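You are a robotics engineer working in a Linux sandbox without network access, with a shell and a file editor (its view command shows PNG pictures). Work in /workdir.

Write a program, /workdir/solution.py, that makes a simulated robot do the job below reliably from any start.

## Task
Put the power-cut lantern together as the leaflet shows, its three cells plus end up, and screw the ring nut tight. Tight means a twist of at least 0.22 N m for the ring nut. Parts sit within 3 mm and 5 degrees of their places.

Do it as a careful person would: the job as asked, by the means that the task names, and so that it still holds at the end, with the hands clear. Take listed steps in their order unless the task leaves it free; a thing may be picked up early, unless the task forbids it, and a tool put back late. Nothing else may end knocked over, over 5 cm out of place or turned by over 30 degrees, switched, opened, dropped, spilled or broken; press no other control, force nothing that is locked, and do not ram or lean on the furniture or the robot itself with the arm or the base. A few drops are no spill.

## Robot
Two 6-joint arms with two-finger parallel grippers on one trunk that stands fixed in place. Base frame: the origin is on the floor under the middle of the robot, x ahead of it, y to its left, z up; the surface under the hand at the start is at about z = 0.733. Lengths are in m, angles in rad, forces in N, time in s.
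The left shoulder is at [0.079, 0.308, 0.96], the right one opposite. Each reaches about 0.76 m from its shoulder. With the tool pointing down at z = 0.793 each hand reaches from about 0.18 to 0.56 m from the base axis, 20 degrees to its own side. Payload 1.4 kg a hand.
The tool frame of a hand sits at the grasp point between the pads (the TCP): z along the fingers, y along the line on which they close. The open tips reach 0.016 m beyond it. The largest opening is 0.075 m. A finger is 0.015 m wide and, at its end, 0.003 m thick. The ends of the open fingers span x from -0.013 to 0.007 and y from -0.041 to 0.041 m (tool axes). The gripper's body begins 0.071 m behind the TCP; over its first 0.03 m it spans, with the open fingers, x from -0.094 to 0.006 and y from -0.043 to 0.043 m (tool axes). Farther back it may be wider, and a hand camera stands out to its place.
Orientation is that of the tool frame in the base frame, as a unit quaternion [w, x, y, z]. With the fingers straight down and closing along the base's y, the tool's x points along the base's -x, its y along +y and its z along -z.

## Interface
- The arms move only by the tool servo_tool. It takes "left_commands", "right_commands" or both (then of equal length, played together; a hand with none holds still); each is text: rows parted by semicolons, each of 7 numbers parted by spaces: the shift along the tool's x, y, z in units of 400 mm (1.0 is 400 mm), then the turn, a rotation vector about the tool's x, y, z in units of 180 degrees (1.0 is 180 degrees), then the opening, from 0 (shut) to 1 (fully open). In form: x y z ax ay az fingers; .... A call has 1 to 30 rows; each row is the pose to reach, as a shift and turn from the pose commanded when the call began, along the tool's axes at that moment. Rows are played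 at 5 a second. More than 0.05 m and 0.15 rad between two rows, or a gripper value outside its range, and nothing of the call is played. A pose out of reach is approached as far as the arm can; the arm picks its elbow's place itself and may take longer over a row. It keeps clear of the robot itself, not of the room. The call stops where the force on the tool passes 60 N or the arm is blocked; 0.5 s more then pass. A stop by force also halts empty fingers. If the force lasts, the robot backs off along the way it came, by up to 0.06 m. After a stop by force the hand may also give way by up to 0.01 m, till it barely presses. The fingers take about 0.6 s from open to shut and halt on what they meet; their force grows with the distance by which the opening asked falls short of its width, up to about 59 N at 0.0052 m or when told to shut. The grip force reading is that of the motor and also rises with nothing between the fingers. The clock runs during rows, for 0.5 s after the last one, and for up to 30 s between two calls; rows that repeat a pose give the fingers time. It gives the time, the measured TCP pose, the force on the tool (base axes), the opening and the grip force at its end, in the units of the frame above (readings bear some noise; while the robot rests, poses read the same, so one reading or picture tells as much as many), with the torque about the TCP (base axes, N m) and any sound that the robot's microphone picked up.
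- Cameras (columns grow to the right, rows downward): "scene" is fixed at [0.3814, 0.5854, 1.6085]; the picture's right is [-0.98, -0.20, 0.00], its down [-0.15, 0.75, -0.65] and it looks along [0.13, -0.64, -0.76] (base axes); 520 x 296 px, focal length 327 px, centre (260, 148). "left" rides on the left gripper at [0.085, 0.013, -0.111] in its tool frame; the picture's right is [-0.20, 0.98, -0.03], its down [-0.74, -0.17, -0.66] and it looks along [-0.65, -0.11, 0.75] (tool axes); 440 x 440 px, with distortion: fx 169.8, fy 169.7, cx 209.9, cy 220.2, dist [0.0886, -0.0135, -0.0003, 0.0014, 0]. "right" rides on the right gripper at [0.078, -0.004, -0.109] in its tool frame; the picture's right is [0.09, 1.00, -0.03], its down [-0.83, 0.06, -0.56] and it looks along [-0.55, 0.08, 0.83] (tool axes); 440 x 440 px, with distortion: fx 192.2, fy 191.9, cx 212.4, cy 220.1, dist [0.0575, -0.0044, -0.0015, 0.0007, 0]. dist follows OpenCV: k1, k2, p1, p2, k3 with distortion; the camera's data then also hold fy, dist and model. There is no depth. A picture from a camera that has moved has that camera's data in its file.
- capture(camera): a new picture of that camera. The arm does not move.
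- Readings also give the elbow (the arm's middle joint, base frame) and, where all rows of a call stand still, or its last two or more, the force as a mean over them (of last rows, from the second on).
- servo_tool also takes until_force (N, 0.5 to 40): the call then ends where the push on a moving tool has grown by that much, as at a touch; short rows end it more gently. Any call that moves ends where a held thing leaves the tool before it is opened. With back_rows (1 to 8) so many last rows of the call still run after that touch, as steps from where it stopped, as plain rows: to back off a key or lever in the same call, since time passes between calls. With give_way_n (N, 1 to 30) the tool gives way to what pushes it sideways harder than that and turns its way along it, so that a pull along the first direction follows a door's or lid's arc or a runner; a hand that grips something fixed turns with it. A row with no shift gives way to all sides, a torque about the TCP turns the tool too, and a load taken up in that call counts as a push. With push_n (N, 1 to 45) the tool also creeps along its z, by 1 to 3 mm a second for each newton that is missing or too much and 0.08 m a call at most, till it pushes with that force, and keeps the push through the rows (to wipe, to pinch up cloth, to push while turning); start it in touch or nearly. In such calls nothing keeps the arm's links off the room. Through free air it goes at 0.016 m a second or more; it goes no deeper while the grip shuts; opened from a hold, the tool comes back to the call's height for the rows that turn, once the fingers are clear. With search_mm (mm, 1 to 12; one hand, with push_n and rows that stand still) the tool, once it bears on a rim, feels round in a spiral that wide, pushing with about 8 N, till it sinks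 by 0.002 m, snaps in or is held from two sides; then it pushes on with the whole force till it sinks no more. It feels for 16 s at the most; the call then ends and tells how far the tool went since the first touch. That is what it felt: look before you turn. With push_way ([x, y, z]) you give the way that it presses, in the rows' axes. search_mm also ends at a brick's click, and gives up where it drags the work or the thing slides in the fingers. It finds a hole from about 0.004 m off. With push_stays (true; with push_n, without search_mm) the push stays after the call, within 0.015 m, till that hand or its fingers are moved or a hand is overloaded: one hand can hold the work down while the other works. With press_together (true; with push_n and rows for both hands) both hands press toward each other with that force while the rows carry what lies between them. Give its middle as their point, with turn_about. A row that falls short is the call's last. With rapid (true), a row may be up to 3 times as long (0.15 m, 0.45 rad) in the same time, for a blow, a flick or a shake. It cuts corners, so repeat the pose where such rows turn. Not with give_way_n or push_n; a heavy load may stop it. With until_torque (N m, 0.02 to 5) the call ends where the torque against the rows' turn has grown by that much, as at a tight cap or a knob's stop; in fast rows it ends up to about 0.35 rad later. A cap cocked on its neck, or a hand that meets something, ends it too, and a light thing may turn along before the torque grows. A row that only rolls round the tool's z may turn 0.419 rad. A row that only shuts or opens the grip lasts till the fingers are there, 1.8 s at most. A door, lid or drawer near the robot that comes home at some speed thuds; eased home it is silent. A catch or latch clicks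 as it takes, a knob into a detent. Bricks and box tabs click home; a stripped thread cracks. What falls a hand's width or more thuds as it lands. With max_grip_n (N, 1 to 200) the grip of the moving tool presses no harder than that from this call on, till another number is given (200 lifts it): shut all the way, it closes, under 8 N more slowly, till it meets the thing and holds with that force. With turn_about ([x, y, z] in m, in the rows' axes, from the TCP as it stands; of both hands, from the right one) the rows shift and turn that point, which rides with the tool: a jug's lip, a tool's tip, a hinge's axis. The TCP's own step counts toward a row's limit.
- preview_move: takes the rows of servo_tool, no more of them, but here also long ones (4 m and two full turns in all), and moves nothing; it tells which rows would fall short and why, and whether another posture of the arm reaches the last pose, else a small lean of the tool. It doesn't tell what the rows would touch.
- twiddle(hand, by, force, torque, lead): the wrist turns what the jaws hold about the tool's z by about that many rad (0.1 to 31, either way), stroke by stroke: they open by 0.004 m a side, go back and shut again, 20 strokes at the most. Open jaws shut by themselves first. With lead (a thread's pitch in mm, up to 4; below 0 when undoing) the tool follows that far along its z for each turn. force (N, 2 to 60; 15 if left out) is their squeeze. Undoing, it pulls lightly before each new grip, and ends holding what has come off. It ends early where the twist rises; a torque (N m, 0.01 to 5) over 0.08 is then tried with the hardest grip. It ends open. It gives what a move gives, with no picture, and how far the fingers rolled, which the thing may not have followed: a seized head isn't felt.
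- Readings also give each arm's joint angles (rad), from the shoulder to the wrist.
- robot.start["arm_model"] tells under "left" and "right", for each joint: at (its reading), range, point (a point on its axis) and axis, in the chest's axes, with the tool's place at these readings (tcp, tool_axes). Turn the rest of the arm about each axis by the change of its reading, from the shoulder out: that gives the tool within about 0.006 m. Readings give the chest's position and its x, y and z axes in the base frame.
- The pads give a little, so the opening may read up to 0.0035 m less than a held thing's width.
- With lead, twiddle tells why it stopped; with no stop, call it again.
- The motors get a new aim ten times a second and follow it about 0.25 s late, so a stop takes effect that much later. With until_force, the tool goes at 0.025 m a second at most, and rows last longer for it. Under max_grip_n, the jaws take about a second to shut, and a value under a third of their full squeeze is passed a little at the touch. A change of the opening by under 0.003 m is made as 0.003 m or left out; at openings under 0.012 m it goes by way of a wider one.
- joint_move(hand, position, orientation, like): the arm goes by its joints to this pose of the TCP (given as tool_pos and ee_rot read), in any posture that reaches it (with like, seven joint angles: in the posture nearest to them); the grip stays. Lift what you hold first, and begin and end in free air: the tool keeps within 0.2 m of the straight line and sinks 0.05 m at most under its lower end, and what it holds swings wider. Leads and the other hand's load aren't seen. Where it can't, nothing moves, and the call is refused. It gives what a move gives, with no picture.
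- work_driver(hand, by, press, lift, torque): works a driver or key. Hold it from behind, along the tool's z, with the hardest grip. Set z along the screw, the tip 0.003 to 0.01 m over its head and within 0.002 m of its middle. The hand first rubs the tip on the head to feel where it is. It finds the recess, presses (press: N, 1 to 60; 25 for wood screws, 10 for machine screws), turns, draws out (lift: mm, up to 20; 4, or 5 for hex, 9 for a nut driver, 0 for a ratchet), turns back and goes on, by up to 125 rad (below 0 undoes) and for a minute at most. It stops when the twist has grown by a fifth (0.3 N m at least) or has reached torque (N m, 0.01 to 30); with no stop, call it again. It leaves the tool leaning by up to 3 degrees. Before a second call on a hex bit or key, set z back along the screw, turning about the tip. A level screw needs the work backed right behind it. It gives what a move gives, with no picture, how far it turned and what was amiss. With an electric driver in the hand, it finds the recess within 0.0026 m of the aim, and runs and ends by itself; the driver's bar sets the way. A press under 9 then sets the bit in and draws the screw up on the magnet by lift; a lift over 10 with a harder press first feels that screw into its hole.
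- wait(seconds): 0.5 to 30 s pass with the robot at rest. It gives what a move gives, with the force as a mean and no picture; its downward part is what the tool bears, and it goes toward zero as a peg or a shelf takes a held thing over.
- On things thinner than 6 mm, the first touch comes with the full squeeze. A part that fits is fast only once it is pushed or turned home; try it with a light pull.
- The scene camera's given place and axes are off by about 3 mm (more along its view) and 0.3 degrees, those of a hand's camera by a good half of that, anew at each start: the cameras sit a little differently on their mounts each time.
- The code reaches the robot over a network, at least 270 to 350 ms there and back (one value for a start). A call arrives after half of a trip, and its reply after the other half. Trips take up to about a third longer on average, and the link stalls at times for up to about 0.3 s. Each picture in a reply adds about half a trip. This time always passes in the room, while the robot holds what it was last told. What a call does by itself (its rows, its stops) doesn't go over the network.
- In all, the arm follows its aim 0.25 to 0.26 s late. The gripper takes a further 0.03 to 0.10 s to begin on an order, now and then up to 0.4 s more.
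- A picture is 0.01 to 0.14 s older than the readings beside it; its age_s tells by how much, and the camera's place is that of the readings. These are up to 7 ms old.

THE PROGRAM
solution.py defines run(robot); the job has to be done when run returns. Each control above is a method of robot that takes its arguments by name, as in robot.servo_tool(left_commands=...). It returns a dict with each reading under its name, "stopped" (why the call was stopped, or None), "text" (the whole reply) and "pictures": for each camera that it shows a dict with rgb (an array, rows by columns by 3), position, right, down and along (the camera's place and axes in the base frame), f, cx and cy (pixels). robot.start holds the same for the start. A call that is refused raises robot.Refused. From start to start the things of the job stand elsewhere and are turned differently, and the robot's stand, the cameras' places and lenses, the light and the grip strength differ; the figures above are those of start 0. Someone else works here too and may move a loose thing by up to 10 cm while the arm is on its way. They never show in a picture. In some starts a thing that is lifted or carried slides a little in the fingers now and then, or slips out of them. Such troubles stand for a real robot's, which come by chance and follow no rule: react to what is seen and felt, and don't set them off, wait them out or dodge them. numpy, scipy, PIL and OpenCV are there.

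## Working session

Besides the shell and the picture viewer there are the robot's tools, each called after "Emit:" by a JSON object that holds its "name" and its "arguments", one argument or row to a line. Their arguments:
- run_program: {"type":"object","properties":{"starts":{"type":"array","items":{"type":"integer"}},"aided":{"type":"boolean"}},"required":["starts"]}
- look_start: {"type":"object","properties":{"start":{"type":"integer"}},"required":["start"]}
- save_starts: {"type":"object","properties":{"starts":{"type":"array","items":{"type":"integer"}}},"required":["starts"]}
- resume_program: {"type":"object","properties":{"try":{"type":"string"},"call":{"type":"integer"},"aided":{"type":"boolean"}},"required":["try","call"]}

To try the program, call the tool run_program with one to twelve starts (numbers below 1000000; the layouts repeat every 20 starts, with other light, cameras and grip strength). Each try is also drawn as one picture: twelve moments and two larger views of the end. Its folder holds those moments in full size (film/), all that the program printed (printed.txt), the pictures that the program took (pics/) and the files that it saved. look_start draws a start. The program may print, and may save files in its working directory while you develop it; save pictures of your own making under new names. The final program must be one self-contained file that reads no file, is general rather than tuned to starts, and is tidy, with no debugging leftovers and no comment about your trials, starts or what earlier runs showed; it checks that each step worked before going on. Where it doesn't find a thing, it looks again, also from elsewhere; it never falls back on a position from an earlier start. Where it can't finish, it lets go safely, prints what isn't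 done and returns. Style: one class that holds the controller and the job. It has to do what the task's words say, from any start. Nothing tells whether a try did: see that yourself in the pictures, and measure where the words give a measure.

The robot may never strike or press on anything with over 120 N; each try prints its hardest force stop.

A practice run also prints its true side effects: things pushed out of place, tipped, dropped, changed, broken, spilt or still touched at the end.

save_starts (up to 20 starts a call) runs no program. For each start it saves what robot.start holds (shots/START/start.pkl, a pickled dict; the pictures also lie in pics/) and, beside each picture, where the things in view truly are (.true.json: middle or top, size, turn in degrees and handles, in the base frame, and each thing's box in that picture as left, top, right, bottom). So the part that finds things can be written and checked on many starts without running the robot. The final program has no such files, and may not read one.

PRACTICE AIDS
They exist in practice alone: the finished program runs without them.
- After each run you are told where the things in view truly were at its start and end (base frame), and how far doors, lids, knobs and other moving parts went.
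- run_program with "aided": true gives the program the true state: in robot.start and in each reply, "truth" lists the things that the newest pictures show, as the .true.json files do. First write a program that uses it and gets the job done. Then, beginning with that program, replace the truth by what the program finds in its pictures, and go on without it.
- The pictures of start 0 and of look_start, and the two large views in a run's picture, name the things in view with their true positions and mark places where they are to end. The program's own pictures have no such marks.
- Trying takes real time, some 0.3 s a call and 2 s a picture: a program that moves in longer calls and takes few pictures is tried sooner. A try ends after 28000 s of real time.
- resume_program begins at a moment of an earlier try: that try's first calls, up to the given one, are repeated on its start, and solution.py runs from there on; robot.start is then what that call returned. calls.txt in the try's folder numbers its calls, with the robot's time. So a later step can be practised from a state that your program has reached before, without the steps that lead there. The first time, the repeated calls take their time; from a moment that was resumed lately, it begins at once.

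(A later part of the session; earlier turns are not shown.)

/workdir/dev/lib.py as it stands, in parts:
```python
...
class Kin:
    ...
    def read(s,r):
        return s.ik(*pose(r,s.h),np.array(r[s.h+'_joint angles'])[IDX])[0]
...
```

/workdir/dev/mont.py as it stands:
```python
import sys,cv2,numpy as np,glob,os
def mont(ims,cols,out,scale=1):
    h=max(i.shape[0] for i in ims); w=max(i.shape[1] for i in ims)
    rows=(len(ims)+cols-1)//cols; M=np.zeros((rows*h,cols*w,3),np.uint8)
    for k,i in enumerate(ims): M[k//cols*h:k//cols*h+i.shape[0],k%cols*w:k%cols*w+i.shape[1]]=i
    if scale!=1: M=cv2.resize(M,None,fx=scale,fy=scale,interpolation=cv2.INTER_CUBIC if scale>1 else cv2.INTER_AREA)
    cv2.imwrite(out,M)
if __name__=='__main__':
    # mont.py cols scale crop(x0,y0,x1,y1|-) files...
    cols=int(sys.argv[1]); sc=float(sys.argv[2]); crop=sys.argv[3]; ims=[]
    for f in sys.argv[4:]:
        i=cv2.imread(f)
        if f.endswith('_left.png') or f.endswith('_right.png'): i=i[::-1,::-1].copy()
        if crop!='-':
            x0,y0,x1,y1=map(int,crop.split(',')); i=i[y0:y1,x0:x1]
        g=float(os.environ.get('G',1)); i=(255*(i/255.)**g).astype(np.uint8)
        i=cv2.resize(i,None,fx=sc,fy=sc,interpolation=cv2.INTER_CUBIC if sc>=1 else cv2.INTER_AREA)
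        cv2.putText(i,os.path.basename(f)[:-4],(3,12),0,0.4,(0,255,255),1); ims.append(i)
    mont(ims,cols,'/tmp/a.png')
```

View /tmp/a.png

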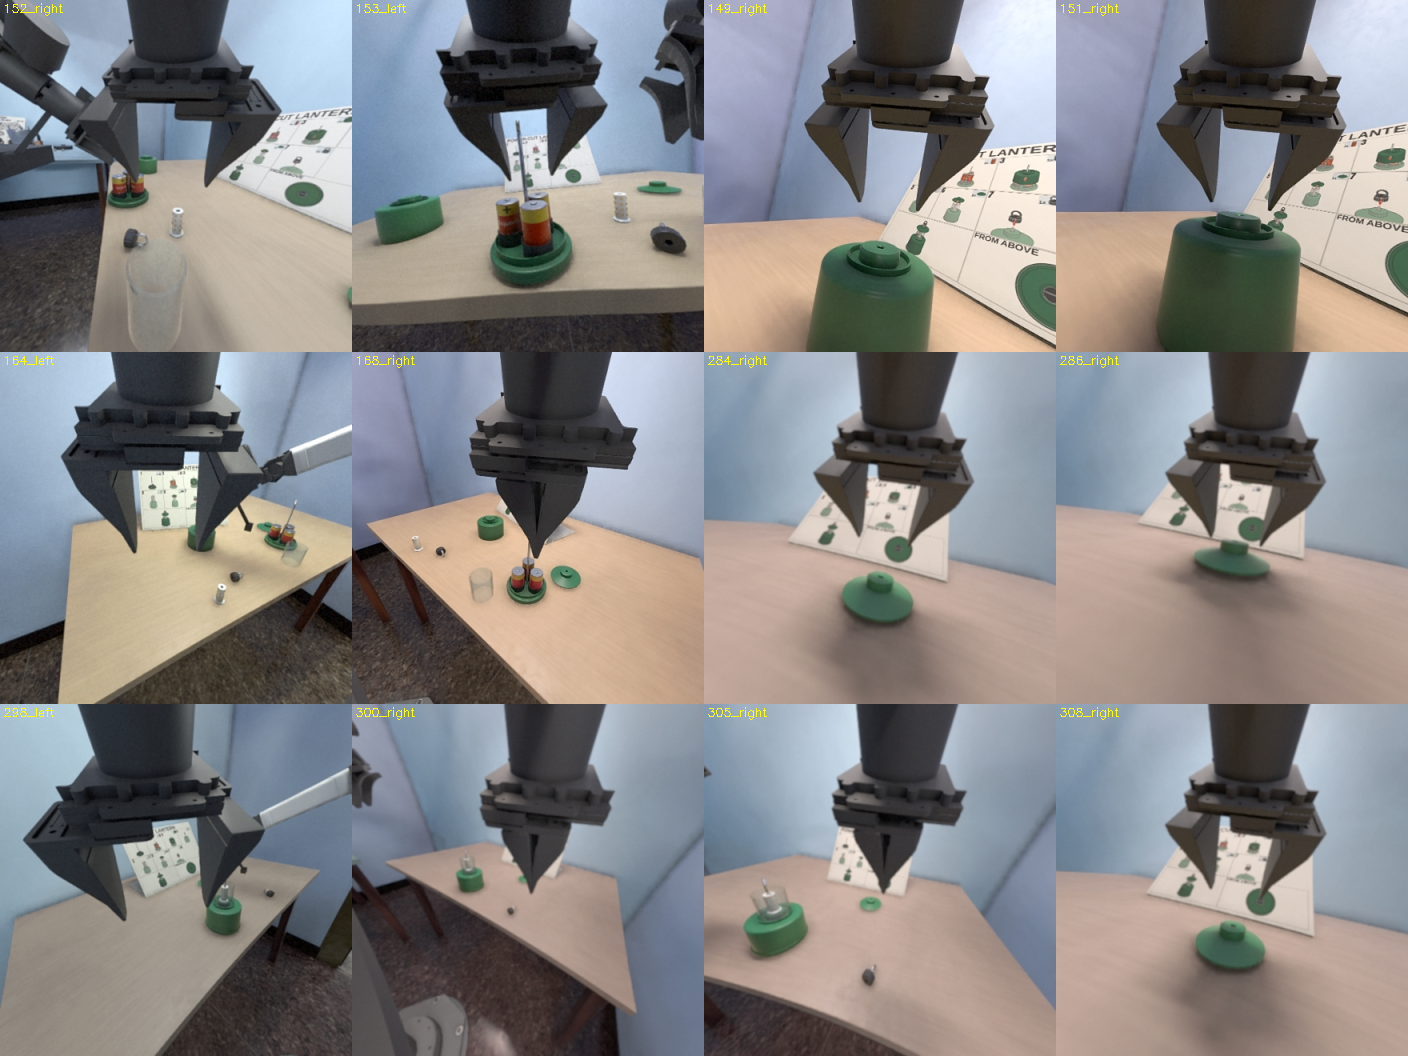

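```bash
cd /workdir && cmp solution.py runs/037_start111/solution.py && echo "same file as tried"; awk 'length>120' solution.py | wc -l; grep -c "^class " solution.py; grep -n -i "open(\|truth\|pickle\|imwrite\|imread\|debug\|trial\|start [0-9]\|runs/" solution.py; grep -n "print(" solution.py | cut -c1-110
python3 - <<'E'
import ast,re
s=open('/workdir/solution.py').read(); t=ast.parse(s)
names=[n.name for n in ast.walk(t) if isinstance(n,ast.FunctionDef)]
for n in t.body:
    if isinstance(n,ast.Assign): names+=[x.id for x in ast.walk(n.targets[0]) if isinstance(x,ast.Name)]
    if isinstance(n,(ast.Import,ast.ImportFrom)): names+=[a.asname or a.name for a in n.names]
print('unused:',[n for n in names if len(re.findall(r'\b'+n+r'\b',s))<2])
E
python3 dev/mont.py 3 0.8 - $(for d in runs/037_start*; do ls $d/film/*.png | tail -1; done)
```

```text
same file as tried
0
1
828:    def laden(self, trial):
829:        """A part at a trial pose, and if it is the base, what is fitted to it."""
830:        return [trial] + [Record(kind=thing.kind, pose=trial.pose @ thing.local) for thing in self.things
831:                          if trial.kind == "base" and thing.parent is self.base]
932:        trial = Record(kind=kind, pose=where)
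937:            motions = nudge(steps, self.middle(trial))
938:            scores = self.judge(views, trial, others, motions)
939:            trial.pose, trial.likeness = motions[scores.argmax()] @ trial.pose, scores.max()
941:                trial = max((Record(kind=kind, pose=trial.pose @ nudge(np.r_[ORIGIN, X * flip * DEG], middle)
944:        return trial
955:        trials = []
957:            trials.append(self.polish(views, kind, poses[scores.argmax()], others))
959:        return max(trials, key=lambda trial: trial.likeness)
1044:                trials = [self.search(self.views, kind, lying) for lying in stances]
1045:                found = max(trials, key=lambda trial: trial.likeness)
1820:                print(f"A step went wrong: {mishap}.")
1827:        print("The lantern is put together and its nut is tight." if self.tight else f"Not done: {', '.jo
unused: ['__init__']
```

View /tmp/a.png

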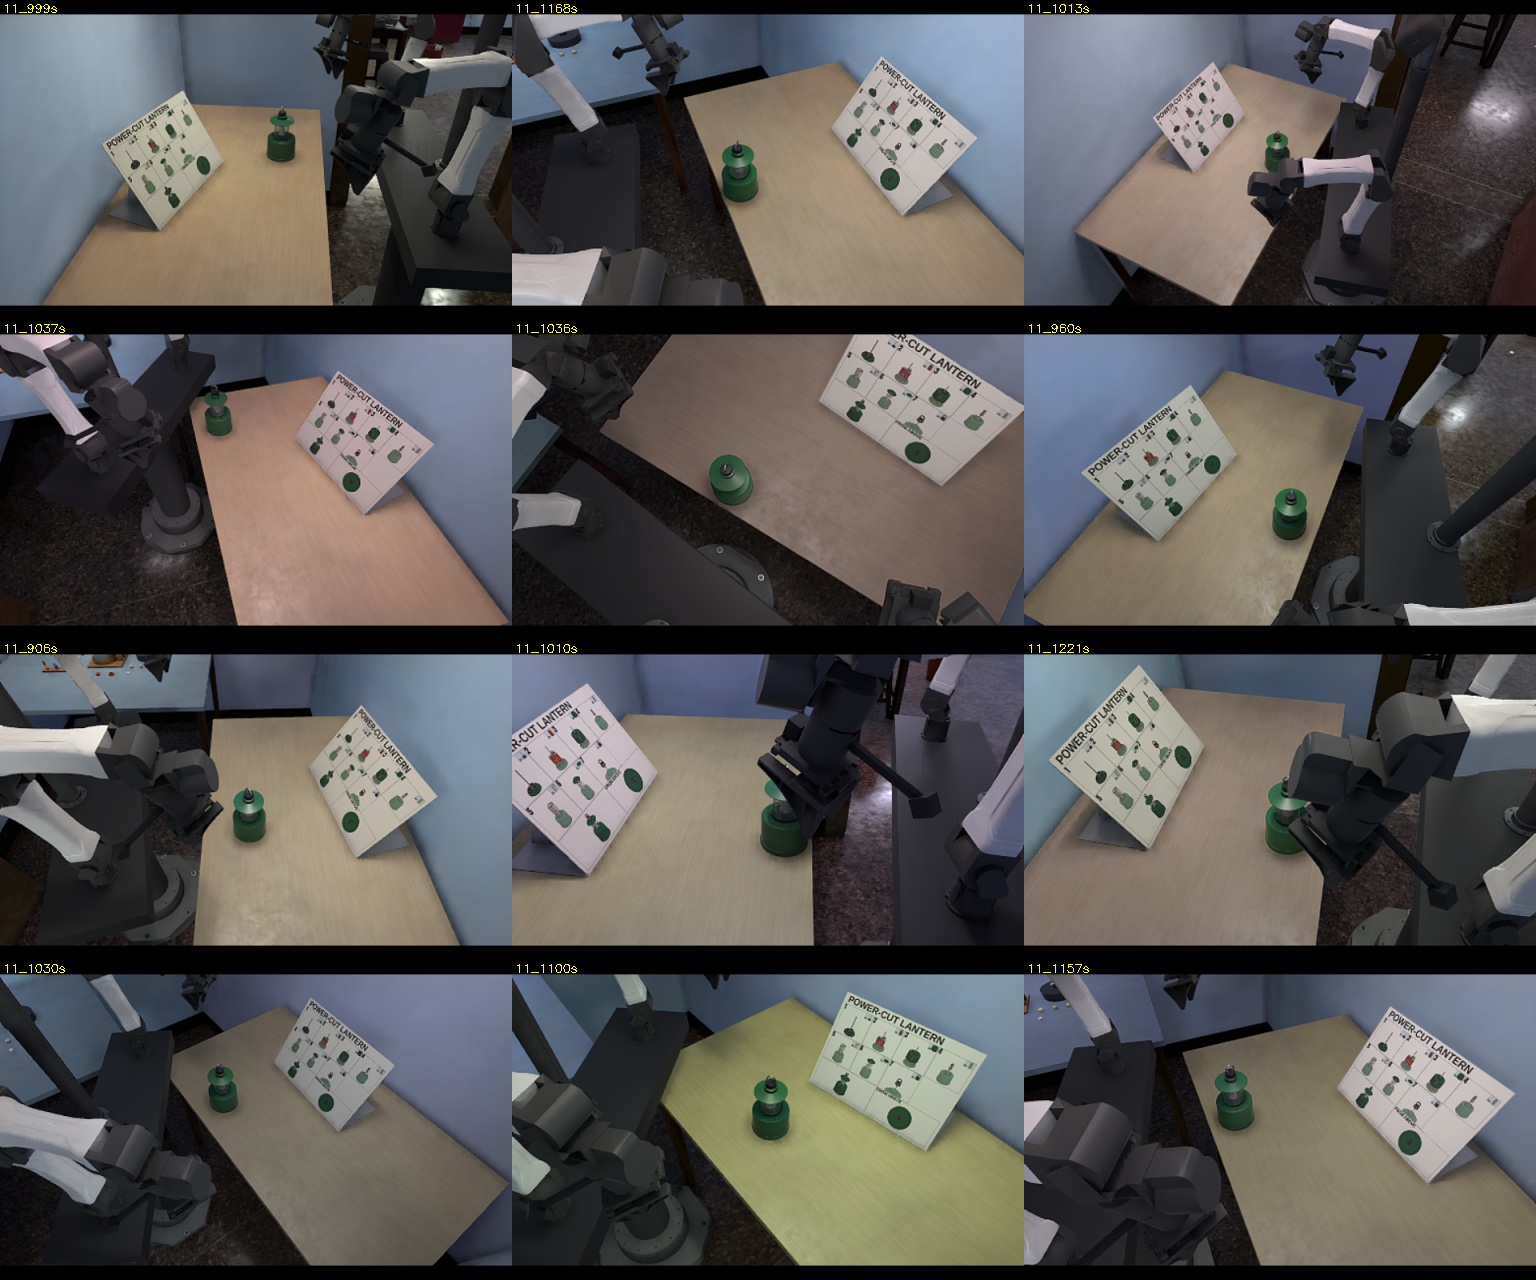

